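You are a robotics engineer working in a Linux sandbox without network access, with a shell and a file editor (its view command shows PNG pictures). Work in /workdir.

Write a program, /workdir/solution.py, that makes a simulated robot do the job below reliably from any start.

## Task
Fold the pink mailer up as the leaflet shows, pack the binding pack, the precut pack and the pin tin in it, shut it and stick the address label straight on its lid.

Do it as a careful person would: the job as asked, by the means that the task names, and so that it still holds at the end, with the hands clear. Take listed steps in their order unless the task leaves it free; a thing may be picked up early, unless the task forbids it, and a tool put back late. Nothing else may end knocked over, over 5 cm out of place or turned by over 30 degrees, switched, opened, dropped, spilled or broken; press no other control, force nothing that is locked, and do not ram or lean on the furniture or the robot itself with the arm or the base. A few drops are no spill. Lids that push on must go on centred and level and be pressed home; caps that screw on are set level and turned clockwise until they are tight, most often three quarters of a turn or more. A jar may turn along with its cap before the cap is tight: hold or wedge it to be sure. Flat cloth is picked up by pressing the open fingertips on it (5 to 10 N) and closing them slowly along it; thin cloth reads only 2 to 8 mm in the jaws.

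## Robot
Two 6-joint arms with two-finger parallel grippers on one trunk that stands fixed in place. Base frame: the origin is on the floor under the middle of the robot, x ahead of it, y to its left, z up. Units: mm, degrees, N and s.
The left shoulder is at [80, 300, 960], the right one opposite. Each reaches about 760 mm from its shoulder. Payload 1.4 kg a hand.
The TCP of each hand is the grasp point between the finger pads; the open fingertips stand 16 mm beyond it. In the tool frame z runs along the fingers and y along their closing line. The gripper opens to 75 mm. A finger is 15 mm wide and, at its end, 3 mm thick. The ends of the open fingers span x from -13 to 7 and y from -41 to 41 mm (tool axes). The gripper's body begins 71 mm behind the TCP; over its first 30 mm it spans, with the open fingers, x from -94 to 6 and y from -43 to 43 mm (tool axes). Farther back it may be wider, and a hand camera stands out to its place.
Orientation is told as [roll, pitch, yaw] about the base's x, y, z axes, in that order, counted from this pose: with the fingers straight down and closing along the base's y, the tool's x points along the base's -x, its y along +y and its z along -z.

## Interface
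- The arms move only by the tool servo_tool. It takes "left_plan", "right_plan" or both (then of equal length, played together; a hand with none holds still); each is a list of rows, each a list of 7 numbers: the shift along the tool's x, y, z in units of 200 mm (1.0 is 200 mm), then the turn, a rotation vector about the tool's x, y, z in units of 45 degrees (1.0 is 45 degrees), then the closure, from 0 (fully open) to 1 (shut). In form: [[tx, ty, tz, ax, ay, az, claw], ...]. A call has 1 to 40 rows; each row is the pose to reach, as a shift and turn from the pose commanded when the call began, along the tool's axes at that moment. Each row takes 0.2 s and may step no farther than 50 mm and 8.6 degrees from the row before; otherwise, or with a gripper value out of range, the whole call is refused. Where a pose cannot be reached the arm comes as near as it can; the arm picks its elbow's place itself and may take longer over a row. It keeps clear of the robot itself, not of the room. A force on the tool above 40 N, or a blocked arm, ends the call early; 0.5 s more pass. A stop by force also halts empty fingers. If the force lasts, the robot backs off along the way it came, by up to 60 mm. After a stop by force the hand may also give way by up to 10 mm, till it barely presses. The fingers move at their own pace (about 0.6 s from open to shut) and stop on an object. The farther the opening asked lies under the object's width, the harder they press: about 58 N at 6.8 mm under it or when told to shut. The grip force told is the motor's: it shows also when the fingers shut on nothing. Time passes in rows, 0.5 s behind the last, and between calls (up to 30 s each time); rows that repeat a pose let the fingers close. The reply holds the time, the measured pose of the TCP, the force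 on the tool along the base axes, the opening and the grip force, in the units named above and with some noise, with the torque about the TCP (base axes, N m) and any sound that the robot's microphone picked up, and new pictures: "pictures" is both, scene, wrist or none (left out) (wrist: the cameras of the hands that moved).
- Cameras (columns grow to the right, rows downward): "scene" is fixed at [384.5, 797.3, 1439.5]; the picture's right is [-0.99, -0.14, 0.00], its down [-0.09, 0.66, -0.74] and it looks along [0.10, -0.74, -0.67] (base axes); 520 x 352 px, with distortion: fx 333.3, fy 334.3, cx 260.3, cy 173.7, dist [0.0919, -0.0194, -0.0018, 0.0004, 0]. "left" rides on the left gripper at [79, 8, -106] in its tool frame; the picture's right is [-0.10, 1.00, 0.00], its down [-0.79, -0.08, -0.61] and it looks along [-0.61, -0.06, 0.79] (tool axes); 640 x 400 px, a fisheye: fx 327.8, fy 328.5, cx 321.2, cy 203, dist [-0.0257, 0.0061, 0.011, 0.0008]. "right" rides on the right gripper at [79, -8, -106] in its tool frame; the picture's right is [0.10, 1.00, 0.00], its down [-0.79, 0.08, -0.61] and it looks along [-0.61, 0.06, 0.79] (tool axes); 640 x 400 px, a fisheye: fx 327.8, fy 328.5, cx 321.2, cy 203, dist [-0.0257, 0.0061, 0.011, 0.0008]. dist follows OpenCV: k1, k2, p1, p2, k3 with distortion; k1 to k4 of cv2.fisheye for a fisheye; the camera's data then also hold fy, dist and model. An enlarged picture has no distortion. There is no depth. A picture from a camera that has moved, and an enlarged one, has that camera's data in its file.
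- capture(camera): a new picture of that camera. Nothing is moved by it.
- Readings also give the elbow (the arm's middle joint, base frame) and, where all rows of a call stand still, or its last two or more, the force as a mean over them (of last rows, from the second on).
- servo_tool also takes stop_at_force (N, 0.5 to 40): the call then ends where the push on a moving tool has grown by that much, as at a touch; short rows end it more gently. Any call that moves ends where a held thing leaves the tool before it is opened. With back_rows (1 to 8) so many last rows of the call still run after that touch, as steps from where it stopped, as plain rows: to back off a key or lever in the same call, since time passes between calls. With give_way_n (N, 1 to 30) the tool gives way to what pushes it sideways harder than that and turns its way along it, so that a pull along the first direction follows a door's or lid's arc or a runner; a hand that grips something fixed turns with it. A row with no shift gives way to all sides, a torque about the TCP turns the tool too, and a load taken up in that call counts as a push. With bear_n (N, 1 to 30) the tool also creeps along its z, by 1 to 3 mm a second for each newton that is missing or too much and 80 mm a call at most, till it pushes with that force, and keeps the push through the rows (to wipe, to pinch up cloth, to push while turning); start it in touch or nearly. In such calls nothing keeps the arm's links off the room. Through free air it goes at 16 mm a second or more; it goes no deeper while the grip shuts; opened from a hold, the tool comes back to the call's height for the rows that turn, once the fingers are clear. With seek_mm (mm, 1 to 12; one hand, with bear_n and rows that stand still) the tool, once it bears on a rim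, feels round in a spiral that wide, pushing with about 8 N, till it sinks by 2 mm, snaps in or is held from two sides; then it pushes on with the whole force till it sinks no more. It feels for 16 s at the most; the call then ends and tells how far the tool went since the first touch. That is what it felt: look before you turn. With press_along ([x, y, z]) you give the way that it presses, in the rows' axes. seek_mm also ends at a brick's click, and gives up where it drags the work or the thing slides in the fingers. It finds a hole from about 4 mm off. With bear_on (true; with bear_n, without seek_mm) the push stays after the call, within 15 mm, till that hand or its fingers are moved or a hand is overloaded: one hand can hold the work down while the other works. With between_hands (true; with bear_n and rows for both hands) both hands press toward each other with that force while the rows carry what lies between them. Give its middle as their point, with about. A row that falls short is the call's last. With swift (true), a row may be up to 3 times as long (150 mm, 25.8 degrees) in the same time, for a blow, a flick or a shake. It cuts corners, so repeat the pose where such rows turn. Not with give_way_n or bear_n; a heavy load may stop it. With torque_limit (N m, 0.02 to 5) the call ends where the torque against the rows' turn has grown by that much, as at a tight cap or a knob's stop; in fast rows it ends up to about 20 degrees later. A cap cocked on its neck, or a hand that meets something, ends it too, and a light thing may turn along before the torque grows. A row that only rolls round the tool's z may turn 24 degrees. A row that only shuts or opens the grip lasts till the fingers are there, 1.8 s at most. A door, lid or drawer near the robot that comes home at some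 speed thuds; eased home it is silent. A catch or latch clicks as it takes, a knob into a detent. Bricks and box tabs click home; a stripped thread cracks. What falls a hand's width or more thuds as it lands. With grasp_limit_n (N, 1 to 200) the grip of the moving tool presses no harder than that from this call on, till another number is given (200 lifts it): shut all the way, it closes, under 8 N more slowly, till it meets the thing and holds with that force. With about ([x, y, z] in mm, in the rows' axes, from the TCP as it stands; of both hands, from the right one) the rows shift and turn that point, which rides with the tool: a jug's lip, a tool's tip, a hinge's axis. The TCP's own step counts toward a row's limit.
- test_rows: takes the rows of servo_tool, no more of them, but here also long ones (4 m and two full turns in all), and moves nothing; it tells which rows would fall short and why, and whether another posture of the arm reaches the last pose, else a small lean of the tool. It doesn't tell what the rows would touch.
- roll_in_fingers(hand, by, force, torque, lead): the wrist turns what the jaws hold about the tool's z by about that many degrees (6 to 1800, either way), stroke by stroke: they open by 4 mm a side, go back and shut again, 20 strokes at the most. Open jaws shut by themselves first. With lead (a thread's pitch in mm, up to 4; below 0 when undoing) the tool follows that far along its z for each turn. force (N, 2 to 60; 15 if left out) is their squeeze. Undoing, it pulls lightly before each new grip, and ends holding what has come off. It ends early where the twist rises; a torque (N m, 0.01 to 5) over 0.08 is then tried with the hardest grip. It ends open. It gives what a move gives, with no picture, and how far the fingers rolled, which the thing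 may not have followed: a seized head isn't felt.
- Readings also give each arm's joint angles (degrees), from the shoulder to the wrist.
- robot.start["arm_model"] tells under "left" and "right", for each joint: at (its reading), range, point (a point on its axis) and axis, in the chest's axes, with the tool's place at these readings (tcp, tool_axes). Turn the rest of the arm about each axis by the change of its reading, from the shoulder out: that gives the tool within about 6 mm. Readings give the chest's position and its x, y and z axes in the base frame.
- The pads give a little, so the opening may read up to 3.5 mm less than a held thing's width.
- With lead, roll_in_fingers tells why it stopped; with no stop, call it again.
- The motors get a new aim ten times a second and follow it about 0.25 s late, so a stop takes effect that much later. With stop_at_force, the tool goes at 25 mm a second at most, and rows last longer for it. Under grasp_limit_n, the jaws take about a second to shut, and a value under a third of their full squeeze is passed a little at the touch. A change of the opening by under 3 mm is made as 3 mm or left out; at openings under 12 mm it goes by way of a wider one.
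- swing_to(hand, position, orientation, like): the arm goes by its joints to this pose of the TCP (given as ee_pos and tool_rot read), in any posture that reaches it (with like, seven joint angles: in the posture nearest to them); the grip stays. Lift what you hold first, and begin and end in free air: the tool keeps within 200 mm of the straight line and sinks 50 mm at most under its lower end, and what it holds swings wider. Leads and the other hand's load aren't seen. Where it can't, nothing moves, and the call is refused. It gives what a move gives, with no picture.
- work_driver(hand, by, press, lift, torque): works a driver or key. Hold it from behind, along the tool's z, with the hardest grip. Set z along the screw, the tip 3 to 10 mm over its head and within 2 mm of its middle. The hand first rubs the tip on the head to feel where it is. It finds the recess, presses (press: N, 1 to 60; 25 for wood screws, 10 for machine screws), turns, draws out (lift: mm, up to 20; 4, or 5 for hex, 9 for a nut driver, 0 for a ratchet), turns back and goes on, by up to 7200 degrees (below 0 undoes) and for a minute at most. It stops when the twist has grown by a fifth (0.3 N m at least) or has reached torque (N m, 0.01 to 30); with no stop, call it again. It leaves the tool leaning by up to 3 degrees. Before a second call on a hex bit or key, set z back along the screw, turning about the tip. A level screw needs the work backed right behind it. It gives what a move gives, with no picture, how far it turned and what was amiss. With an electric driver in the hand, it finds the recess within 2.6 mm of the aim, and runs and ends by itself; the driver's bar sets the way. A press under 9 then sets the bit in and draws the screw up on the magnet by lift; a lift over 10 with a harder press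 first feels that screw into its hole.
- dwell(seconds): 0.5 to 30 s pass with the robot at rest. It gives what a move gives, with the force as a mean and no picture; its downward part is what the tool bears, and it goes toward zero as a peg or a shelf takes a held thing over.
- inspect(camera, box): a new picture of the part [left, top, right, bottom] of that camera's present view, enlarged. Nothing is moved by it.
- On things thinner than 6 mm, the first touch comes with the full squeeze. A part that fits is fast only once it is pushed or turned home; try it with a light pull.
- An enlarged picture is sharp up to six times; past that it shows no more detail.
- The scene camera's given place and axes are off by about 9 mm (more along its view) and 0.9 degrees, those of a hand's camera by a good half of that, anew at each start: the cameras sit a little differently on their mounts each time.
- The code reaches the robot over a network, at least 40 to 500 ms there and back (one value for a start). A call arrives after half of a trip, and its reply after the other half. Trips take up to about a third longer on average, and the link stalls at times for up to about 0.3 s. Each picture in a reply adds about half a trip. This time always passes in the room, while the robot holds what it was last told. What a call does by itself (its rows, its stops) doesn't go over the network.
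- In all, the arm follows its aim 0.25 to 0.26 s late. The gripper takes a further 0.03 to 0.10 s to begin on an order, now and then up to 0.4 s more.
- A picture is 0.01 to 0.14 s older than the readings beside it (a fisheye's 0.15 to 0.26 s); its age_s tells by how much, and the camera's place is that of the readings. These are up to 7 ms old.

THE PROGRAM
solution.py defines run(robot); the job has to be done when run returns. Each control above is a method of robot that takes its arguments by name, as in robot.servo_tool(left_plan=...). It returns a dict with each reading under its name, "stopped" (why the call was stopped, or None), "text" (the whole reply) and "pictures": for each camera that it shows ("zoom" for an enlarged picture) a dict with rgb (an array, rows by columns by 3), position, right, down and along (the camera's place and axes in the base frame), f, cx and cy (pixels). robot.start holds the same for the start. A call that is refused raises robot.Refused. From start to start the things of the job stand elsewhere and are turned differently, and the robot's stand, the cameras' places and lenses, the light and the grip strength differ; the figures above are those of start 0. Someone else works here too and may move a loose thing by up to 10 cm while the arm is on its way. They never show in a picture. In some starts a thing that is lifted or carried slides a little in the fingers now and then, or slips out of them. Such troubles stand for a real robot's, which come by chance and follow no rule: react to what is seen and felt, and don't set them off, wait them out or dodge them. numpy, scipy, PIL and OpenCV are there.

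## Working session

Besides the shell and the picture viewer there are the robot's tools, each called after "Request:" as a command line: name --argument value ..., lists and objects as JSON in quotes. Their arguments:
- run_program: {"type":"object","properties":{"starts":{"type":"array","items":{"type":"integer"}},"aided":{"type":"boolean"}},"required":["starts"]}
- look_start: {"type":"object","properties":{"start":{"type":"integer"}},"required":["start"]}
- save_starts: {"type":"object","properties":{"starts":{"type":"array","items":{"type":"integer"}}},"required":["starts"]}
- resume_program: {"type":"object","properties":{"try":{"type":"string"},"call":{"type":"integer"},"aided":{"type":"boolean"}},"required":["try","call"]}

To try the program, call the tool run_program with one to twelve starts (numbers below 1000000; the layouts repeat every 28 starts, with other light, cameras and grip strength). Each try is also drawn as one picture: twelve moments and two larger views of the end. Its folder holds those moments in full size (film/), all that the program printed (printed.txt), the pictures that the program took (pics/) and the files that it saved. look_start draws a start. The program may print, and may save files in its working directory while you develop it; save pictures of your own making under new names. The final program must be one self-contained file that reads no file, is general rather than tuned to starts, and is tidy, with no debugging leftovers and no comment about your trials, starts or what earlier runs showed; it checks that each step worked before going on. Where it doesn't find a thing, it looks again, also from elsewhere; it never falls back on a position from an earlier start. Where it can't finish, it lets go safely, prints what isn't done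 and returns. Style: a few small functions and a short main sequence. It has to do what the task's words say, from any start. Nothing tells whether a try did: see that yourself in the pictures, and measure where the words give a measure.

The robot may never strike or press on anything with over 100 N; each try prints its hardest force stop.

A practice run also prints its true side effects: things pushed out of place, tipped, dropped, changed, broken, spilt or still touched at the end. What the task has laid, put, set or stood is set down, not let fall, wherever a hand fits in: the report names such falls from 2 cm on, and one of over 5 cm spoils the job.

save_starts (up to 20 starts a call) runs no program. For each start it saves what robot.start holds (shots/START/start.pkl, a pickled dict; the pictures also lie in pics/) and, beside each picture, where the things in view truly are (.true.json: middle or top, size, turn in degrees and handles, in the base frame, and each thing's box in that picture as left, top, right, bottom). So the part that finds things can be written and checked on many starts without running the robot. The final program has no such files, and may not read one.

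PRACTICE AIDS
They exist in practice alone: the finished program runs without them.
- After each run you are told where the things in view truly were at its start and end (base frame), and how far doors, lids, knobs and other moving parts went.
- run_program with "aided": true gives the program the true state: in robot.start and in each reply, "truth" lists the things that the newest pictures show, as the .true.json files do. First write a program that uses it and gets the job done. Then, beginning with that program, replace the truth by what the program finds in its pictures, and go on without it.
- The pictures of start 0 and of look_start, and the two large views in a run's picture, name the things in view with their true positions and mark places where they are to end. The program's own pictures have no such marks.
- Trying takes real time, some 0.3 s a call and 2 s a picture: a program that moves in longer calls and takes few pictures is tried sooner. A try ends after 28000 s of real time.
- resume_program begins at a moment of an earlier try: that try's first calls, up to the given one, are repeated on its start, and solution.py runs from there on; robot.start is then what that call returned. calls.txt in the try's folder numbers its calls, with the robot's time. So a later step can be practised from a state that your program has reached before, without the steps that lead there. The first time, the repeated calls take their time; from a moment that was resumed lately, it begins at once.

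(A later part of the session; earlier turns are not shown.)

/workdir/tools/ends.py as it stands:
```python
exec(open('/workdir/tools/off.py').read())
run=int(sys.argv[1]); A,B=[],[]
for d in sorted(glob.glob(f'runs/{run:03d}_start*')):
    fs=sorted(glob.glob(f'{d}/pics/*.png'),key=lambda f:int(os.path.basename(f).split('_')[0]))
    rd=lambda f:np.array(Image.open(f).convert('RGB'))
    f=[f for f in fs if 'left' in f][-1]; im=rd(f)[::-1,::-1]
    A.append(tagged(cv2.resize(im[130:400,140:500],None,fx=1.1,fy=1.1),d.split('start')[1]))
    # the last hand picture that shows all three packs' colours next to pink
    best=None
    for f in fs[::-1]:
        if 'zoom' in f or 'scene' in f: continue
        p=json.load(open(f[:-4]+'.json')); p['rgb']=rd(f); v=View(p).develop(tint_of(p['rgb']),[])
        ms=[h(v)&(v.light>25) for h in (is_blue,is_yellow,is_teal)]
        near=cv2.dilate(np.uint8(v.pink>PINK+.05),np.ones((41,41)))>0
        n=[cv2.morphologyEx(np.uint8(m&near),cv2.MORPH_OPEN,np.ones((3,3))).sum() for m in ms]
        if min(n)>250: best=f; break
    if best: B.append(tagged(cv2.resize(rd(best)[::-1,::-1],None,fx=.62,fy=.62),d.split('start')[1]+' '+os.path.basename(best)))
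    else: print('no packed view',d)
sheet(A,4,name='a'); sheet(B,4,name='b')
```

```bash
cd /workdir && cat final/k_packs.py final/h_bench.py
```

```text
# ---------------------------------------------------------------- moving the packs

def grasps(headings, rakes):
    """Tool poses in a pack's frame."""
    return at(7 * UP, lean(*grid(headings, rakes).T))


def grasp_ease(hand, pack, T, grasp):
    things, gap = hand.rig.things(pack), min(pack.width(grasp) + 20, 75)
    return np.min([ease(hand, backed(T @ grasp, way), gap, things) for way in (0, 90)], 0)


def packing_ease(rig, pack, T):
    """How well the pack can be taken from these poses in the way it goes into the box."""
    return np.max([grasp_ease(rig.hand(pack.side), pack, T, G) for G in grasps(pack.across, [pack.rake])], 0)


def pick(hand, pack, grasp):
    rig, width = hand.rig, pack.width(grasp)
    hand.travel(backed(pack.T @ grasp, 90), min(width + 20, 75))
    expected = pack.T
    if not pack.find([hand_view(hand)], pack.T[:2, 3], (150, 150)):
        find_pack(rig, pack)
    if norm(change(expected, pack.T)) > 25:
        raise Failed(f'the {pack.name} has been moved')
    T = pack.T @ grasp
    hand.reach(backed(T, 25), 3)
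    hand.reach(T)
    put_back, pack.T = functools.partial(put_on_table, hand, pack, grasp, pack.T), None
    if not width - 6 < hand.pinch(12) < width + 3:
        raise Failed(f'the {pack.name} is not between the fingers')
    hand.load = put_back
    hand.move(backed(T, 25), backed(T, 55), step=20, careful=True)


def put(hand, pack, grasp, T, off):
    """Sets the pack down at T; off gives the poses on the way there and back."""
    width = pack.width(grasp)
    hand.reach(off(T @ grasp, 25), 3, careful=True)
    if hand.opening() < width - 6:
        raise Failed(f'the {pack.name} has slipped out')
    hand.reach(lifted(T @ grasp, 1))
    hand.set_gap(width + 6)
    hand.load = None
    hand.move(off(T @ grasp, 100), step=20)


def put_on_table(hand, pack, grasp, T):
    hand.travel(backed(T @ grasp, 55), load=45)
    put(hand, pack, grasp, T, backed)
    pack.T = T
    if not pack.find([hand_view(hand)], T[:2, 3], (80, 80)):
        find_pack(hand.rig, pack)


def free_room(rig, pack, places, busy):
    """How far a pack at these places stays from the busy points, other things and the table's edges."""
    front, left = rig.bench.inside(places)
    others = [other.points() for other in rig.loose_packs() if other is not pack]
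    away = cKDTree(np.vstack([busy, *others])[:, :2]).query(places[..., :2])[0]
    return np.min([away, rig.bench.room(places), front + 15, abs(left) + 20], 0) - norm(pack.size[:2]) / 2


def park(rig, pack, busy):
    """Moves a pack to where it is out of the way and easy to take."""
    if pack.T is None:
        find_pack(rig, pack)
    if min(free_room(rig, pack, pack.T[:3, 3], busy) / 25, packing_ease(rig, pack, pack.T)) > 0.6:
        return
    places = grid(range(220, 720, 20), range(-560, 640, 20), [TABLE])
    room = np.minimum(free_room(rig, pack, places, busy) / 25, 1.5)
    roomy = room >= min(1, np.sort(room)[-60])
    T = lying(*places[roomy, :2].T[..., None], np.arange(0, 360, 30))
    worth = np.minimum(room[roomy, None], packing_ease(rig, pack, T))
    worth = np.minimum(worth, 1.5) - norm(T[..., :3, 3] - pack.T[:3, 3]) / 1000
    order = np.argsort(-worth, None)[:300]
    T, worth, options = T.reshape(-1, 4, 4)[order], worth.ravel()[order], []
    for hand, grasp in itertools.product(rig.hands, grasps(range(0, 360, 90), (0, 15, 30, 45))):
        if pack.width(grasp) < 62:
            scores = np.minimum(grasp_ease(hand, pack, T, grasp), min(grasp_ease(hand, pack, pack.T, grasp), 1.5))
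            scores = np.minimum(scores, worth) + 0.1 * (scores + worth) - pack.width(grasp) / 500
            options.append((scores.max(), hand, grasp, T[scores.argmax()]))
    _, hand, grasp, goal = max(options, key=lambda option: option[0])
    hand.other.rest()
    pick(hand, pack, grasp)
    put_on_table(hand, pack, grasp, goal)


def move_aside(rig, pack):
    """Moves a pack out of the way of the blank and the hands."""
    spaces = [STAGES[name].space(rig, M) for name, M in rig.places.items()]
    swept = apply(drag_path(rig, rig.places['front'], ()), SURFACE[::3]).reshape(-1, 3)
    park(rig, pack, np.vstack([*spaces, swept]))


# ---------------------------------------------------------------- dragging the flat blank

DRAG_SPOTS = np.array([(s * u, v, 0) for s in (1, -1) for u, v in (
    (190, 0), (124, 30), (124, -30), (115, 86), (115, -86), (110, 185), (50, -90), (50, 205), (50, 150), (50, 90),
    (50, 262), (60, 30), (60, -30), (15, 0))])


def drag_path(rig, goal, packs):
    """Poses that lead the mailer to the goal, in a bow round whatever stands on the table."""
    tree = cKDTree(np.vstack([rig.bench.feet] + [pack.points() for pack in packs])[:, :2])
    outline = placed(folded(rig.box.angles), RIM_PANEL[::5], RIM[::5])
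    first, last, t = rig.box.M @ pose(HEART), goal @ pose(HEART), np.linspace(0, 1, 25)[:, None]
    turn, best = wrapped(yaw_of(last) - yaw_of(first)), (np.inf, None)
    for *bow, turn in grid(*[range(-120, 121, 40)] * 2, (turn, turn - 360 * np.sign(turn))):
        hearts = first[:3, 3] * (1 - t) + last[:3, 3] * t + vec(*bow, 0) * np.minimum(1.5 * sin(180 * t), 1)
        path = lying(*hearts[:, :2].T, yaw_of(first) + turn * t[:, 0]) @ pose(-HEART)
        rim = apply(path, outline)
        room = tree.query(rim[..., :2], distance_upper_bound=25)[0].min(1)
        room = np.min([room, rig.bench.inside(hearts)[0] - 70, 590 - hearts[:, 0]], 0)
        way = np.r_[0, norm(np.diff(rim, axis=0)).max(1).cumsum()]
        wanted = np.minimum(np.minimum(room[0] + 0.15 * way, room[-1] + 0.15 * (way[-1] - way)), 25)
        best = min(best, (way[-1] + 40 * np.maximum(wanted - room, 0).mean(), path), key=lambda tried: tried[0])
    return best[1]


def drag_tracks(rig, path):
    """How well the hands can follow two spots of the blank along a path, their common tilt, and the spots' tracks."""
    tracks, things, options = np.swapaxes(apply(path, DRAG_SPOTS), 0, 1), rig.things(rig.box), []
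    apart, span = (tracks[:, None, :, 1] - tracks[:, :, 1]).min(2), norm(DRAG_SPOTS[:, None] - DRAG_SPOTS)
    for tilt in (-3, 10, 22):
        poses = [at(tracks, lean(-25 * hand.side, tilt)) for hand in rig.hands]
        scores = [np.minimum(ease(hand, T, 0, things) - 0.3, (rig.bench.inside(tracks)[0] - 15) / 20).min(1)
                  for hand, T in zip(rig.hands, poses)]
        worth = np.minimum(np.minimum(np.minimum.outer(*scores), (apart - 110) / 30), 1)
        pairs = np.unravel_index(np.argsort(-worth - span / 500, None)[:60], worth.shape)
        gaps = arm_gap(*(hand.shapes(hand.solve(T[k])[0]) for hand, T, k in zip(rig.hands, poses, pairs))).min(1)
        worth = np.minimum(worth[pairs], gaps / 25)
        best = (worth + span[pairs] / 500).argmax()
        options.append((worth[best] - tilt / 60, tilt, {hand: tracks[k[best]] for hand, k in zip(rig.hands, pairs)}))
    return max(options, key=lambda option: option[0])


def drag(rig, tilt, tracks):
    """Drags the blank with the shut fingers of both hands, pressed on it, along their tracks."""
    aims, count = {hand: track[0] for hand, track in tracks.items()}, len(tracks[rig.left])
    bear = {'bear_n': 1.5, 'press_along': (lean(0, tilt).T @ -UP).tolist()}

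    def above(hand, height):
        return at(aims[hand] + height * UP, lean(-25 * hand.side, tilt))

    def go(heights, **options):
        rig.move({hand: [above(hand, height) for height in heights] for hand in rig.hands}, **options)

    def tip(hand):
        return apply(hand.pose(), TIP) * (1, 1, 0) + TABLE * UP

    for hand in sorted(rig.hands, key=lambda hand: hand.side * (tip(hand) - aims[hand])[1]):
        hand.travel(above(hand, 50), 0)
    go((15, 0), step=15)
    go((0,), hold=5, **bear)
    tracks = {hand: track + tip(hand) - track[0] for hand, track in tracks.items()}
    for k in range(1, count + 7):
        lags = {hand: track[min(k, count - 1)] - tip(hand) for hand, track in tracks.items()}
        if k >= count and max(map(norm, lags.values())) < 4:
            break
        aims = {hand: aims[hand] + lag * min(0.8, 35 / (norm(lag) + 1e-9)) for hand, lag in lags.items()}
        go((0,), step=4, hold=1, **bear)
    aims = {hand: tip(hand) for hand in rig.hands}
    go((5, 60), step=15)
    for hand in rig.hands:
        hand.settle()


def drag_to_edge(rig):
    """Drags the blank, stroke by stroke, to where its front wall can be raised."""
    stage, goal = STAGES['front'], rig.places['front']
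    enough = min(stage.ease(rig, goal), 1) - 0.6
    for count in range(10):
        look(rig)
        if stage.ease(rig, rig.box.M) > enough - count / 30 and overhanging(rig.bench, rig.box.M) > 0.4:
            return
        path = drag_path(rig, goal, rig.loose_packs())
        way = np.r_[0, norm(np.diff(apply(path, DRAG_SPOTS[[1, 16]]), axis=0)).max(1).cumsum()]
        strokes = []
        for length in np.minimum(way[-1], (200, 130, 70)):
            part = path[abs(way - np.linspace(0, length, int(length / 30) + 2)[:, None]).argmin(1)]
            worth, *stroke = drag_tracks(rig, np.array([*part[:-1], between(part[0], part[-1], 1.1, HEART)]))
            strokes.append((worth + length / 300, stroke, part[-1]))
        _, stroke, end = max(strokes, key=lambda option: option[0])
        drag(rig, *stroke)
        rig.box.M = end
    raise Failed('the blank could not be dragged to the edge of the table')


# ---------------------------------------------------------------- seeing the table and the packs

CELL = 4


def level(xs, ys, z=TABLE):
    """A grid of points at one height, with a row for each x."""
    return grid(xs, ys, [z]).reshape(len(xs), len(ys), 3)


def front_edge(views, xs, ys, slopes):
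    """The line x = a + b y along which the light table gives way to the dark floor."""
    drop, points = 0, level(xs, ys)
    for view in views:
        on, off = (view.plan(view.light, points + d * X) for d in (1.5, -1.5))
        bare = view.plan(view.open * (view.pink < PINK), points + 6 * X) * (view.plan(view.open, points - 6 * X) < 0.1)
        drop = drop + bare * (off > 0) * np.maximum(on - off, 0) / view.bright
    rows = np.clip(np.arange(len(xs))[:, None] + np.rint(slopes[:, None, None] * ys).astype(int), 0, len(xs) - 1)
    scores = cv2.GaussianBlur(drop[rows, np.arange(len(ys))].sum(2), (5, 1), 1)
    slope, x = np.unravel_index(scores.argmax(), scores.shape)
    return vec(xs[x], slopes[slope])


def plain(view, points):
    """Whether the view shows bare table or flat card at the points."""
    colour = cv2.blur(view.plan(view.colour, points), (2, 2))
    contrast = cv2.morphologyEx(colour, cv2.MORPH_GRADIENT, np.ones((3, 3))).max(2) / (colour.mean(2) + 20)
    good = (contrast < 0.09) & (view.plan(view.open, points) > 0.9) & (view.plan(view.blue, points) > -0.45)
    return cv2.erode(np.uint8(good), np.ones((3, 3))) > 0


class Bench:
    """The table: its front edge, its left end and the outline of what stands on it."""

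    def __init__(self, views, loose):
        self.edge = front_edge(views, np.arange(150, 420), np.arange(-400, 400, 5), np.linspace(-0.05, 0.05, 21))
        self.frame = lying(self.edge[0], 0, -np.degrees(self.edge[1]))
        self.end = self.find_end(views)
        cells = apply(self.frame, level(np.arange(50, 560, CELL), np.arange(-600, 680, CELL), 0))
        taken = ~np.any([plain(view, cells) for view in views], 0) & (abs(self.inside(cells)[1]) > 24)
        taken &= cKDTree(loose[:, :2]).query(cells[..., :2])[0] > 22
        self.feet = cells[cv2.erode(np.uint8(taken), np.ones((3, 3))) > 0]
        self.tree = cKDTree(self.feet[:, :2])

    def find_end(self, views):
        """The dark seam between the table and the bench beside it."""
        ys = np.arange(180, 620, 2)
        points, seam = apply(self.frame, level(np.arange(20, 380, 10), ys, 0)), 0
        for view in views:
            light = [view.plan(view.light, points + d * Y) for d in (0, 12, -12)]
            seam = seam + np.clip((np.minimum(*light[1:]) - light[0]) / view.bright, 0, 0.4).sum(0)
        return ys[seam.argmax()]

    def add_feeder(self, L):
        """Puts the feeder's own outline, with the label's free end, in the place of its rough one."""
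        parts = (range(-60, 61, CELL), range(-21, 100, CELL)), (range(-30, 31, CELL), range(-45, -21, CELL))
        feeder = apply(L, np.vstack([grid(*part, [0]) for part in parts]))
        self.feet = np.vstack([self.feet[cKDTree(feeder).query(self.feet)[0] > 30], feeder])
        self.tree = cKDTree(self.feet[:, :2])

    def inside(self, points):
        """How far the points lie from the table's front edge and from its left end."""
        local = apply(inv(self.frame), points)
        return local[..., 0], self.end - local[..., 1]

    def room(self, points):
        return np.minimum(self.tree.query(points[..., :2], distance_upper_bound=100)[0], 100)

    def points(self):
        return np.vstack([self.feet[k::7] + height * UP for k, height in enumerate((15, 35, 55, 75))])


class Pack:
    """One of the things to pack: its size, a test for its hue and, once seen, its pose."""

    def __init__(self, name, size, hue, coloured_sides, side, slot, across, rake):
        self.name, self.size, self.hue, self.T = name, vec(*size), hue, None
        self.side, self.slot, self.across, self.rake = side, slot, across, rake
        self.corners = grid((-0.47, 0.47), (-0.46, 0.46), (0.9, 0.3) if coloured_sides else (1,)) * size

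    def shows(self, view):
        return np.float32(self.hue(view)) * view.clear

    def points(self):
        return apply(self.T, grid(*[np.linspace(-0.5, 0.5, 5)] * 2, (0.8,)) * self.size)

    def width(self, grasp):
        return abs(grasp[..., :2, 1]) @ self.size[:2]

    def spot(self, views, centre=(490, 60), span=(290, 570)):
        """Where the views show most of the pack's colour, within a span of the centre; None if they show none."""
        points = level(*(np.arange(c - s, c + s, CELL) for c, s in zip(centre, span)), TABLE + 14)
        shown = sum(view.plan(self.shows(view), points) for view in views)
        share = cv2.blur(shown, (17, 17), borderType=cv2.BORDER_CONSTANT)
        if share.max() > 0.04:
            return np.average(points, (0, 1), shown * (norm(points - points.reshape(-1, 3)[share.argmax()]) < 110))

    def find(self, views, *region):
        """Fits the pack's outline to that of its colour in the views; returns whether it fits."""
        ways, spot = rot(UP, np.arange(0, 360, 15))[:, 0], self.spot(views, *region)
        if spot is None:
            return False
        points = level(*(np.arange(c - 85, c + 85) for c in spot[:2]), TABLE + self.size[2])
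        eyes, extents = [], []
        for view in views:
            mask = cv2.morphologyEx(view.plan(self.shows(view), points), cv2.MORPH_OPEN, np.ones((3, 3))) > 0.5
            if mask.sum() > 300:
                eyes.append(view.T[:3, 3])
                extents.append((points[mask] @ ways.T).max(0))
        if not eyes:
            return False
        eyes = np.array(eyes)[:, None]

        def misfit(x):
            corners = apply(lying(*x), self.corners)
            seen = eyes + (corners - eyes) * (points[0, 0, 2] - eyes[..., 2:]) / (corners - eyes)[..., 2:]
            return ((seen @ ways.T).max(1) - extents).ravel()

        fit = min((least_squares(misfit, (*spot[:2], yaw), loss='soft_l1', f_scale=1.5) for yaw in range(0, 180, 30)),
                  key=lambda result: result.cost)
        miss = np.percentile(abs(fit.fun).reshape(len(eyes), -1), 80, 1).min()
        if miss < 7:
            before = 0 if self.T is None else yaw_of(self.T)
            self.T = lying(*fit.x[:2], before + wrapped(fit.x[2] - before, 90 if self.size[0] == self.size[1] else 180))
        return miss < 7


def is_blue(view):
    return (view.blue > 0.2) & (view.red < 0.03)


def is_yellow(view):
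    return (view.blue < -0.45) & (view.red > 0.05) & (view.red < -view.blue)


def is_teal(view):
    return (view.red < -0.17) & (view.blue < 0.12)


def new_packs():
    """The packs, each with its hand, its slot (u, v, the hand's heading), the headings to take it at and the rake."""
    return [Pack('binding pack', (80, 40, 16), is_blue, True, -1, (8, 4, 90), (0, 180), 20),
            Pack('precut pack', (52, 52, 17), is_teal, False, 1, (-46.5, 2, 0), (0, 90, 180, 270), 10),
            Pack('pin tin', (60, 36, 16), is_yellow, True, 1, (52.5, 2, 0), (90, 270), 26)]


def close_view(rig, spot):
    """A view of a spot of the table from whichever hand gets over it best."""
    poses, things = backed(at(spot, lean(*grid(range(0, 360, 30), (0, 15, 30)).T)), 140), rig.things()
    scores = np.array([ease(hand, poses, 75, things) for hand in rig.hands])
    hand = rig.hands[scores.max(1).argmax()]
    hand.other.rest()
    hand.travel(poses[scores.max(0).argmax()], 75)
    return hand_view(hand)


def find_pack(rig, pack, views=()):
    """Looks for a pack all over the table: in these views, then in new ones, and from near by where its colour shows."""
    if views and pack.find(views):
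        return
    for view in overviews(rig):
        spot = pack.spot([view])
        if spot is not None and (pack.find([view]) or pack.find([close_view(rig, spot)], spot, (130, 130))):
            return
    raise Failed(f'the {pack.name} was not found')


def survey(rig):
    views = list(overviews(rig))
    for pack in rig.packs:
        find_pack(rig, pack, views)
    rig.bench = Bench(views, np.vstack([thing.points() for thing in (rig.box, *rig.packs)]))
    rig.bench.add_feeder(find_label(rig))
    rig.rest()
```

```bash
cd /workdir && cat final/f_see.py && sed -n 1,110p final/l_walls.py
```

```text
# ---------------------------------------------------------------- seeing the mailer

PINK = 0.12
VIEW_SPREAD = np.repeat([1.2, 0.3], 3)
LYING_SPREAD = (10, 10, 0.7, 1, 1, 5)


def search(views, images, points, weights, places, yaws):
    """The pose on the table at which the images' values at the points, weighted, add up highest, and that sum."""
    best = (-np.inf, None)
    for yaw in yaws:
        poses = lying(*places.T, yaw)
        scores = sum(v.sample(image, v.project(apply(poses, points))) for v, image in zip(views, images)) @ weights
        best = max(best, (scores.max(), poses[scores.argmax()]), key=lambda found: found[0])
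    return best[::-1]


def search_near(views, images, points, weights, M, span, turn, count=7):
    steps = np.linspace(-1, 1, count)
    return search(views, images, points, weights, M[:2, 3] + span * grid(steps, steps), yaw_of(M) + turn * steps)


def search_mailer(views, angles, M, span, turn):
    """Roughly where the mailer is, if it is within a span and a turn of M."""
    images = [(np.float32(v.pink > PINK) - 0.6) * v.open for v in views]
    points = surface(angles)[::7]
    weights = np.ones(len(points))
    places = M[:2, 3] + grid(*[np.linspace(-span, span, 7 + span // 15)] * 2)
    M = search(views, images, points, weights, places, yaw_of(M) + np.linspace(-turn, turn, 3 + turn // 4))[0]
    return search_near(views, images, points, weights, M, 20, 8, 9)[0]


def first_hits(frames, eye, rays):
    """The nearest panel that each ray meets (-1: none), and how far away."""
    back = inv(frames)
    origin, way = apply(back, eye)[:, None], unit(rays) @ np.swapaxes(back[:, :3, :3], 1, 2)
    far = (1 - origin[..., 2]) / (way[..., 2] + 1e-12)
    far[(far < 0) | (panel_at(origin + far[..., None] * way) != np.arange(len(frames))[:, None])] = np.inf
    return np.where(np.isfinite(far.min(0)), far.argmin(0), -1), far.min(0)


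class Edges:
    """The mailer's edges that a view should show, and where it does show them, within a reach in mm."""

    def __init__(self, view, frames, panels, reach):
        self.eye = view.T[:3, 3]
        self.predict(view, frames, np.flatnonzero(np.isin(RIM_PANEL, panels)), reach < 7)
        self.found, self.planes = np.zeros(0, bool), np.zeros((0, 3))
        if len(self.index):
            self.match(view, reach)

    def predict(self, view, frames, index, with_inner):
        panel = RIM_PANEL[index]
        points, normal = placed(frames, panel, RIM[index]), frames[panel, :3, 2]
        out = placed(frames, panel, (RIM + RIM_OUT)[index]) - points
        rays = points - self.eye
        across = np.cross(unit(rays), np.cross(normal, out))
        facing = (unit(across) * out).sum(1)
        length, across = norm(across), unit(across) * np.sign(facing)[:, None]
        beyond, far = first_hits(frames, self.eye, rays + 2.5 * across)
        marked = (abs((frames[beyond, :3, 2] * normal).sum(1)) < 0.9) | (abs(far - norm(rays)) > 15)
        shown = (first_hits(frames, self.eye, rays - 1.5 * out)[0] == panel) & (abs(facing) > 0.1)
        shown &= (beyond < 0) | (marked & with_inner)
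        shown &= (view.sample(view.open, view.project(points)[None])[0] > 0.9) & (unit(rays) @ view.T[:3, 2] > 0.3)
        self.index, self.points, self.across, self.outer = index[shown], points[shown], across[shown], beyond[shown] < 0
        self.pixel = norm(rays[shown]) / view.focus[0]
        self.weight = length[shown] * np.where(self.outer, 1, 0.4)

    def match(self, view, reach):
        n = int(reach / np.median(self.pixel)) + 1
        offsets = np.arange(-n - 3, n + 4) * self.pixel[:, None]
        pixels = view.project(self.points[:, None] + offsets[..., None] * self.across[:, None])
        colour, pink, seen = (view.sample(image, pixels) for image in (view.colour, view.pink, view.open))
        contrast = norm(colour[:, 2:] - colour[:, :-2]) / (colour[:, 1:-1].mean(2) + 20)
        before, here, after = contrast[:, 1:-3], contrast[:, 2:-2], contrast[:, 3:-1]
        fits = (pink[:, :-6] > PINK) & ((pink[:, 6:] < PINK) == self.outer[:, None]) & (seen[:, :-6] * seen[:, 6:] > 0.9)
        fits &= (here > 0.07) & (here >= before) & (here > after)
        best = np.arange(len(fits)), (fits * np.minimum(here, 0.3) * (1 - 0.6 * abs(np.linspace(-1, 1, 2 * n + 1)))).argmax(1)
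        shift = 0.5 * (after - before)[best] / np.maximum((2 * here - before - after)[best], 1e-6)
        self.found = fits[best]
        self.offset = offsets[:, 3:-3][best] + np.clip(shift, -0.5, 0.5) * self.pixel
        rays = self.points - self.eye
        self.planes = self.across - unit(rays) * (self.offset / norm(rays))[:, None]

    def misses(self, frames):
        """How far the found edges lie from those of these frames."""
        index = self.index[self.found]
        return ((placed(frames, RIM_PANEL[index], RIM[index]) - self.eye) * self.planes[self.found]).sum(1)

    def score(self):
        return self.weight @ (self.found - 0.4)


class Estimate:
    """The mailer's pose and angles that fit the views best, given a guess and how far off it may be."""

    def __init__(self, views, M, angles, spread, doubts, reach=12, suspects=()):
        self.views, self.guess, self.names = views, (M, angles), list(doubts)
        self.spread = np.r_[spread, list(doubts.values()), np.tile(VIEW_SPREAD, len(views) * (len(views) > 1))]
        self.x = np.zeros(len(self.spread))
        unsure = [name for name in NAMES if doubts.get(name, 0) > 6]
        for near in (reach, reach / 1.5, reach / 2.5):
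            self.refine(panels_without(unsure), near)
        for k, name in enumerate(unsure):
            self.scan(name, panels_without(unsure[k + 1:]))
        for name in suspects:
            self.scan(name, panels_without([]))
        for near in (5, 3.5, 2.5, 2):
            self.refine(panels_without([]), near)
        self.M, self.angles = self.state(self.x)
        self.doubts = dict(zip(self.names, np.sqrt(np.diag(self.covariance))[6:]))
        found = np.concatenate([e.found[e.outer] for e in self.edges])
        self.seen, self.agreement = found.sum(), found.sum() / (len(found) + 1e-9)

    def state(self, x):
        M, angles = self.guess
        return M @ nudge(x[:6]), angles | {name: angles[name] + d for name, d in zip(self.names, x[6:])}

    def frames(self, x):
        """The panels' poses for each view; each of several views may be a little off."""
        M, angles = self.state(x)
        shifts = x[6 + len(self.names):].reshape(-1, 6)
        return M @ (nudge(shifts) if len(shifts) else EYE[None])[:, None] @ folded(angles)

    def scan(self, name, panels):
        """Tries one crease at all angles, and takes the best as the guess."""
        k, (M, angles) = 6 + self.names.index(name), self.guess
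        moved = np.setdiff1d(panels, panels_without([name]))
        step = 220 / np.ptp(RIM[np.isin(RIM_PANEL, moved)] @ (*PANELS[name][2], 0)).clip(40)

        def score(turn):
            frames = self.frames(np.where(np.arange(len(self.x)) == k, turn, self.x))
            odds = 4 * np.log1p((turn / self.spread[k]) ** 2)
            return sum(Edges(v, own, moved, 2.5).score() for v, own in zip(self.views, frames)) - odds

        turn = max(np.arange(-70 if name == 'lid' or 'ear' in name else -10, 135, step) - angles[name], key=score)
        self.guess, self.x[k] = (M, angles | {name: angles[name] + turn}), 0

    def refine(self, panels, reach):
        self.edges = [Edges(v, frames, panels, reach) for v, frames in zip(self.views, self.frames(self.x))]
        noise = np.concatenate([np.hypot(e.pixel, 0.8)[e.found] for e in self.edges])
        weight = np.concatenate([e.weight[e.found] for e in self.edges]) / noise ** 2
        tries = map(self.frames, self.x + 0.01 * np.eye(len(self.x) + 1, len(self.x), -1))
        misses = np.array([np.concatenate(list(map(Edges.misses, self.edges, frames))) for frames in tries])
        J, step = (misses[1:] - misses[0]) / 0.01, 0 * self.x
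        for _ in range(6):
            trust = weight / (1 + ((misses[0] + step @ J) / np.maximum(reach / 4, 0.7 * noise)) ** 2)
            self.covariance = inv(J * trust @ J.T + np.diag(self.spread ** -2))
            step = -self.covariance @ (J * trust @ misses[0] + self.x / self.spread ** 2)
        self.x = self.x + step


def panels_without(names):
    """The panels that hang on none of these creases."""
    kept = [None]
    for name, panel in PANELS.items():
        if name not in names and panel[0] in kept:
            kept.append(name)
    return [NAMES.index(name) for name in kept[1:]]


def look(rig, *hands):
    """Brings what is known of the lying mailer up to date; returns the views taken for it."""
    box = rig.box
    doubts = {name: box.doubts.get(name, 1.5) for name in box.free if name in box.doubts or abs(box.angles[name]) > 5}
    views = [scene_view(rig, box.points())] + [hand_view(hand) for hand in hands]
    seen = Estimate(views, box.M, box.angles, LYING_SPREAD, doubts)
    if seen.agreement < 0.7 or seen.seen < 40:
        views += [scene_view(rig)] + [hand_view(hand) for hand in rig.hands if hand not in hands and not hand.rests()]
        if seen.agreement < 0.55 or seen.seen < 40:
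            views += [view for hand in rig.hands if hand.rests() for view in glances(hand, 1)]
        guesses = box.M, search_mailer(views, box.angles, box.M, 120, 36)
        seen = max((Estimate(views, M, box.angles, LYING_SPREAD, doubts) for M in guesses), key=lambda e: e.seen)
    if seen.agreement < 0.8:
        anew = Estimate(views, lying(*seen.M[:2, 3], yaw_of(seen.M)), seen.angles, LYING_SPREAD,
                        dict.fromkeys(box.free, 3), suspects=box.free)
        seen = anew if anew.seen > 1.1 * seen.seen and anew.agreement > seen.agreement + 0.08 else seen
    if seen.agreement < 0.45 or seen.seen < 30:
        raise Failed('the mailer does not look as it should')
    M = lying(*seen.M[:2, 3], yaw_of(seen.M))
    for hand in rig.hands:
        if hand.hold:
            hand.grip = inv(M) @ box.M @ hand.grip
    box.M, box.angles = M, seen.angles
    box.doubts = {name: doubt for name, doubt in seen.doubts.items() if doubt > 1.5}
    note_look(rig, seen)
    return views


# ---------------------------------------------------------------- holding the mailer

def approach(hand, T, gap, load=0):
    """Goes to a pose in the mailer's frame and looks from there; follows the mailer if it has been moved."""
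    for _ in range(3):
        hand.travel(hand.rig.box.M @ T, gap, load)
        views = look(hand.rig, hand)
        if norm(change(hand.target(), hand.rig.box.M @ T)) < 25:
            return views
    raise Failed('the mailer does not stay in its place')


def holds(hand, name):
    return hand.hold is not None and hand.hold[0] == name


def take_hold(hand, name, grip, gap=30, way=60, thickness=1.4):
    """Takes hold of the mailer; grip gives the tool's pose in the mailer's frame for the creases' angles."""
    box = hand.rig.box
    if holds(hand, name):
        return
    release(hand)
    approach(hand, backed(grip(box.angles), way), gap)
    hand.reach(backed(box.M @ grip(box.angles), way - 20), 3)
    hand.reach(box.M @ grip(box.angles))
    if not 0.5 * thickness < hand.pinch(25) < thickness + 2:
        raise Failed(f'the {hand.name} hand missed the {name}')
    hand.hold, hand.grip = (name, gap, way), inv(box.M) @ hand.target()


def release(hand):
    if hand.hold:
        (_, gap, way), hand.hold, T = hand.hold, None, hand.rig.box.M @ hand.grip
        hand.move(T, (T, gap), hold=2)
        hand.move(backed(T, way), step=20)


def carry(hand, goal):
    """Slides the held mailer to another place."""
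    box = hand.rig.box
    if norm(change(box.M, goal)) > 10:
        path = drag_path(hand.rig, goal, hand.rig.loose_packs())
        hand.move(*lifted(path[2::2] @ hand.grip, 3), goal @ hand.grip, hold=1)
        box.M = goal


def bear(hand, force):
    """Presses the held mailer on the table."""
    hand.move(hand.loaded(hand.rig.box.M @ hand.grip, -force * UP), step=10, hold=1)


def sweep(first, last, step):
    return np.linspace(first, last, int(abs(last - first) / step) + 2)


def check(box, name, low, high):
    if not low <= box.angles[name] <= high:
        raise Failed(f'the {name} crease stands at {box.angles[name]:.0f} degrees')


# ---------------------------------------------------------------- the front and back walls

def tipping(rig):
    """Where the left hand presses on the overhanging corner, and the attitude that keeps it clear of the stand."""
    corner = apply(inv(rig.bench.frame) @ rig.box.M, CORNER)
    corner[0] = max(corner[0], -20)
    corner, attitudes = apply(rig.bench.frame, corner), lean(*grid(range(180, 226, 15), (10, 20, 30), (60, 75, 90)).T)
    scores = np.min([ease(rig.left, at(corner + height * UP, attitudes), 0, rig.things()) for height in (40, -20)], 0)
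    return corner, attitudes[(np.minimum(scores, 1.5) - attitudes[:, 2, 2]).argmax()]


def tip_blank(rig, corner, attitude):
    """Presses the overhanging corner down until the front wall is off the table; returns the blank's pose then."""
    left, M, push = rig.left, rig.box.M, None
    sagging = {'left outer': -6, 'left top': -11, 'left inner': -11}
    left.reach(at(corner + 8 * UP, attitude))
    for first, last in ((0, 32), (37, 44)):
        turns = rig.bench.frame @ pose(R=rot(Y, -sweep(first, last, 9))) @ inv(rig.bench.frame)
        push = left.steer([(at(p, attitude), 0, XYZ) for p in apply(turns, corner)], push=push, limit=5, within=2.5, hold=1)
        guesses = [M @ pose(-7 * X) @ about(220 * X, Y, roll) @ about(290 * Y, X, -pitch) for roll in (1, 3) for pitch in (2, 5)]
        views = [scene_view(rig, rig.box.points()), hand_view(rig.right)]
        seen = max((Estimate(views, guess, rig.box.angles | sagging, (10, 10, 10, 4, 4, 4), dict.fromkeys(sagging, 4), 20)
                    for guess in guesses), key=lambda e: e.seen)
        note_tip(rig, M, seen)
        if seen.agreement > 0.3 and apply(seen.M, FRONT.point(61, 0))[2] > TABLE + (16 if first else 24):
            return seen.M
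    raise Failed('the blank did not tip')


def get_under_front(rig):
    """Slips the right hand's fingers under the front wall while the left hand tips the blank."""
    left, right, box = rig.left, rig.right, rig.box
    drag_to_edge(rig)
    left.rest()
    right.travel(box.M @ under_front(-45, 30), 0)
    left.travel(lifted(at(*tipping(rig)), 40), 0)
    look(rig, left, right)
    if overhanging(rig.bench, box.M) < 0:
        raise Failed('the blank has been moved')
    corner, attitude = tipping(rig)
    raised = tip_blank(rig, corner, attitude)
    M = lying(*raised[:2, 3], yaw_of(raised))
    right.reach(M @ under_front(-20))
    right.reach(M @ under_front(20))
    right.reach(M @ under_front(20, 18))
    left.move(at(corner, attitude), at(corner + 50 * UP, attitude), step=5)
    box.M = between(box.M, M, 0.5)
    box.expect({'front': 20}, 8)
```

```bash
cd /workdir && python3 tools/ends.py 79 && cat /tmp/v2.py && ls runs | tail -30 && cat final/i_poses.py
```

```text
exec(open('/workdir/tools/off.py').read())
d=sys.argv[1]; ims=[]
for f in sys.argv[2:]:
    f=glob.glob(f'runs/{d}/pics/{f}_*.png')[0]; im=np.array(Image.open(f).convert('RGB'))
    if 'left' in f or 'right' in f: im=im[::-1,::-1].copy()
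    s=500/im.shape[1]; ims.append(tagged(cv2.resize(im,None,fx=s,fy=s),os.path.basename(f)))
sheet(ims,3)
077_start45
077_start46
077_start47
077_start50
077_start52
077_start54
078_start100
078_start101
078_start102
078_start103
078_start104
078_start105
078_start106
078_start107
078_start108
078_start109
078_start110
078_start111
079_start112
079_start113
079_start114
079_start115
079_start116
079_start117
079_start118
079_start119
079_start120
079_start121
079_start122
079_start123


# ---------------------------------------------------------------- the hands' poses, in the mailer's frame

def aimed(side, towards, tilt, roll, rake=0):
    """An orientation of the left hand (side 1), or its mirror image."""
    return lean(90 - side * (90 - towards), tilt, side * roll, rake)


def grip_on(panel, angles, point, towards, flip):
    """The jaws about a panel, with their tips at a point of it and heading along it."""
    return panel_frame(panel, angles) @ at(vec(*point, 1), axes(vec(cos(towards), sin(towards), 0), flip * UP))


def side_name(side):
    return 'left ' if side > 0 else 'right '


CORNER = vec(-210, 35, 1)
FLOOR_PRESS = at(vec(-30, 40, 2), lean(-75, 25, 90))
FIRST_GRIP = grip_on('front', {'front': 88}, (-40, -90), 70, 1)
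FRONT_GRIP = grip_on('front', {'front': 88}, (62, -90), 115, -1)
FRONT = Crease('front', -40, {})


def under_front(depth, height=7):
    return at(FRONT.point(61 - depth, height), lean(90, 52, -90, 30))


def front_stop(angle, behind=4):
    radius, tilt = (np.interp(angle, (10, 45, 90, 140), keys) for keys in ((45, 42, 42, 46), (52, 48, 30, 20)))
    return at(FRONT.arc(angle, radius, behind), lean(90, tilt, -90, 30)), 0, [FRONT.way(angle + 90), FRONT.way(angle)]


def wall_grip(side, height=25):
    return at(Crease(side_name(side) + 'outer', -12, {}).point(-2.4, height), aimed(side, 0, 0, 90, 25))


def wall_press(side, inset=1.5, tilt=18, rake=25):
    return at(Crease(side_name(side) + 'outer', -12, {}).point(-inset, 63), aimed(side, 0, tilt, 90, rake))


CLEAR_OF_WING = wall_press(1, 3.5, 32, 10)


def tipped(side, roll, pitch, pivot=150):
    """The mailer with one side and its back raised."""
    return about(side * pivot * X, side * Y, roll) @ about(-58.5 * Y, X, pitch)


def hanging(share):
    """The blank as the hand on its front wall tips it, and as it then hangs, since that wall's crease gives."""
    held = tipped(1, 16 * share, 5 * share)
    return held, held @ nudge(share * vec(0, 0, -7.5, -5, 0, 0))


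def lid_grip(back, lid):
    return grip_on('lid', {'back': back, 'lid': lid}, (-55, 212), -13, -1)


BACK_FOLD = [(45, 0), (55, -10), (65, -22), (75, -35), (90, -50), (105, -60), (120, -68), (135, -74), (150, -80), (162, -84),
             (171, -88)]


def ear_stop(side, wall, angles, angle, radius=40, behind=5):
    crease = Crease(f'{side_name(side)}{wall} ear', -90.5 if wall == 'front' else 74.5, angles)
    attitude = (-12, 45, 15) if wall == 'front' else vec(-8, 50, 80) + vec(45, -5, 25) * max(angle, 0) / 150
    return at(crease.arc(angle, radius, behind), aimed(side, *attitude)), 0, [crease.way(angle + 90)]


def ear_entry(side, wall, angles, angle):
    """The poses that bring the fingers behind an ear."""
    T = ear_stop(side, wall, angles, angle, *((48, 20) if angle < 30 else (40, 14)))[0]
    return np.array([lifted(backed(T, 55), 40), backed(T, 45), T])


# The side wall's way up and over: the angles of its outer and inner part, where the finger meets the inner part,
# the hand's tilt and rake, its gap, and how far the pad lies from the finger's outside.
ROLL_KEYS = np.array([(14, 3, 42, 50, 0, 0, 3), (26, 10, 41, 50, 3, 0, 3), (45, 20, 38, 50, 5, 0, 3),
                      (90, 45, 33, 36, 20, 10, 3), (90, 62, 35, 20, 24, 62, 2), (90, 90, 40, 15, 25, 60, 1.5),
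                      (90, 130, 47, 5, 25, 54, 0), (90, 165, 53, 2, 25, 26, 0)])
# A wall that has sprung back is first set upright by the outer finger.
REROLL_KEYS = np.array([(90, 98, 40, 32, 25, 54, 1.5), (90, 130, 47, 12, 25, 50, 0), ROLL_KEYS[-1]])


def roll_stop(side, outer, inner, radius, tilt, rake, gap, lead):
    crease = Crease(side_name(side) + 'outer', -12, {})
    along, across = crease.way(outer + inner), crease.way(outer + inner + 90)
    p = crease.arc(outer, 62) + 4.7 * crease.way(outer + inner / 2) + radius * along - 1.5 * across
    return at(p, aimed(side, 0, tilt, 90, rake), finger(-side * (gap / 2 + lead))), gap, [across, along]


def beside_wall(side, out, height):
    return at(Crease(side_name(side) + 'outer', -12, {}).point(out, height), aimed(side, 0, 50, 90))


def slot(pack):
    u, v, towards = pack.slot
    return at(vec(u, v, 8), lean(towards, pack.rake))


def open_box(lid, tuck=0):
    return dict.fromkeys(NAMES[1:], 90) | {'lid': lid, 'tuck': tuck, 'left wing': 0, 'right wing': 0}


def lid_clamp(lid):
    return grip_on('lid', open_box(lid), (-62, 165), -16, -1)


def tuck_clamp(lid, tuck):
    return grip_on('tuck', open_box(lid, tuck), (24, 252), -110, 1)


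def astride(crease, flip, dip, rake, angle, slack, radius, behind):
    """One finger's end on a flap of the lid, the other finger behind the crease."""
    R = axes(-crease.way(dip), flip * crease.way(dip + 90)) @ rot(Y, rake)
    gap = np.clip(radius * (sin(angle - dip) + max(cos(angle - dip) * sin(dip) / cos(dip), 0)) + 2 + slack, 20, 74)
    return at(crease.arc(angle, radius, behind), R, finger(flip * gap / 2)), gap, [crease.way(angle + 90), crease.way(angle)]


def flap_stop(name, angles, angle, slack=26):
    along, *attitude = {'tuck': (25, 1, -5, -27), 'right wing': (174, 1, 18, 12), 'left wing': (174, -1, 18, 12)}[name]
    return astride(Crease(name, along, angles), *attitude, angle, slack, 42, np.interp(angle, (0, 90), (6, 1)))


def flap_entry(name, angles):
    """The poses and gaps that bring the fingers behind a flap."""
    T, gap, _ = flap_stop(name, angles, angles[name] - 23)
    return [(pose(90 * X) @ T if name == 'tuck' else backed(T, 50), gap), (T, gap)]


def hook_stop(lid, tuck, slack, behind=1):
    tilt, radius = np.interp(lid, (-8, 1, 21, 33, 45, 72), (16, 11, 6, 6, 17, 46)), np.interp(lid, (21, 72), (36, 30))
    return *astride(Crease('tuck', 25, open_box(lid)), 1, tilt - lid, -18, tuck, slack, radius, behind)[:2], XYZ


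def lid_press(lid):
    """The rear finger on the lid, the other one beyond its front edge."""
    tilt, gap = (np.interp(lid, (73, 75, 78, 83, 90), keys) for keys in ((33, 22, 12, 3, 0), (40, 46, 52, 55, 55)))
    R = rot(X, tilt) @ axes(-UP, -Y) @ rot(Y, -18)
    return at(apply(panel_frame('lid', open_box(lid)), (25, 208, -0.5)), R, finger(-gap / 2)), gap, XYZ


def label_grasp(roll):
    return at(vec(0, -31, 0), lean(90, 60, roll))


def label_stop(roll, height):
    """The hand at a height over the label's place, with the far end of the hanging label over its own."""
    return pose((0, 76 - np.sqrt(76 ** 2 - min(height, 40) ** 2), height)) @ label_grasp(roll)


def label_press(u, v):
    return at(vec(u, v, LID), lean(-15, 25, 0, 20))


OVER_LID = backed(label_press(0, 25), 130)
```

View /workdir/view/a.png

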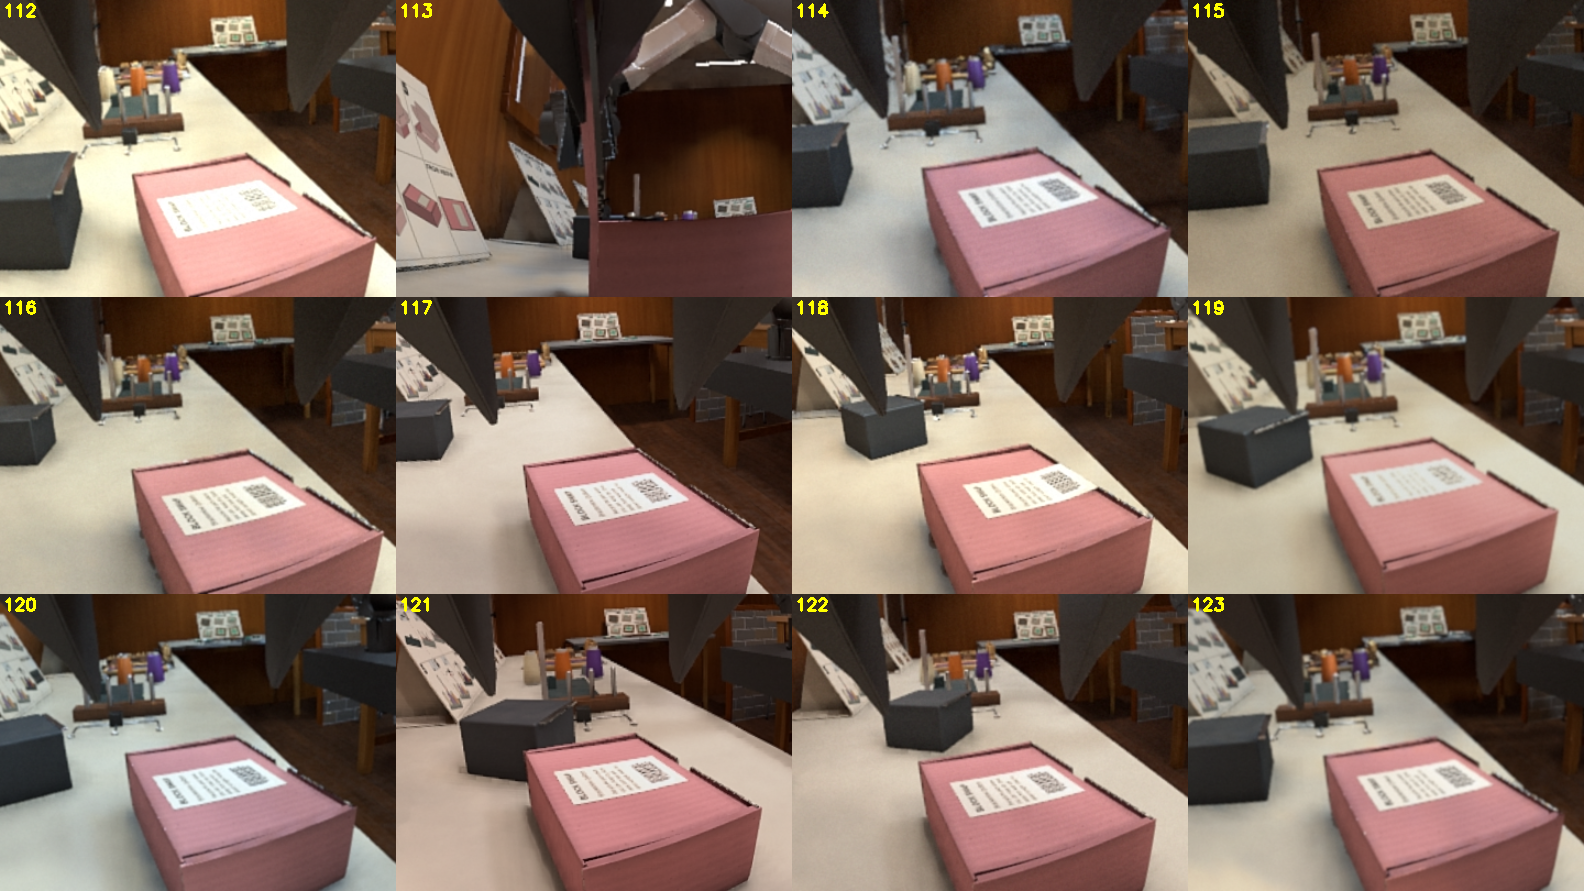

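```bash
cd /workdir && ls runs/079_start118/pics | grep png | tail -22 | tr '\n' ' '; python3 /tmp/v2.py 079_start118 905 909 918 920 923 925 947 949 974; sed -n '898,950p' runs/079_start118/calls.txt | cut -c1-170
```

```text
848_left.png 856_zoom.png 858_right.png 893_zoom.png 896_zoom.png 898_left.png 901_scene.png 905_right.png 909_right.png 918_zoom.png 920_right.png 923_zoom.png 925_left.png 947_zoom.png 949_left.png 969_zoom.png 972_zoom.png 974_left.png 983_zoom.png 984_zoom.png 987_zoom.png 989_left.png 898 2056.1 s servo_tool
899 2059.3 s servo_tool
900 2061.6 s servo_tool
901 2065.0 s servo_tool
902 2067.2 s servo_tool
903 2070.6 s servo_tool
904 2072.8 s servo_tool
905 2075.7 s servo_tool
906 2077.9 s servo_tool
907 2086.1 s servo_tool
908 2087.2 s swing_to
909 2087.7 s inspect
910 2095.4 s servo_tool
911 2096.6 s swing_to
912 2097.0 s inspect
913 2098.8 s servo_tool
914 2099.3 s capture
915 2106.9 s servo_tool
916 2108.1 s swing_to
917 2109.8 s servo_tool
918 2111.2 s servo_tool
919 2112.3 s swing_to
920 2114.3 s servo_tool
921 2115.7 s servo_tool
922 2116.8 s swing_to
923 2117.3 s inspect
924 2118.0 s inspect
925 2125.7 s servo_tool
926 2126.9 s swing_to
927 2127.3 s inspect
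928 2129.2 s servo_tool
929 2129.6 s capture
930 2137.3 s servo_tool
931 2138.4 s swing_to
932 2140.2 s servo_tool
933 2141.5 s servo_tool
934 2142.7 s swing_to
935 2145.0 s servo_tool
936 2146.4 s servo_tool
937 2147.5 s swing_to
938 2149.5 s servo_tool
939 2150.7 s swing_to
940 2151.1 s inspect
941 2151.9 s inspect
942 2159.6 s servo_tool
943 2160.8 s swing_to
944 2161.2 s inspect
945 2163.0 s servo_tool
946 2163.5 s capture
947 2171.1 s servo_tool
948 2172.3 s swing_to
949 2174.0 s servo_tool
950 2175.4 s servo_tool
```

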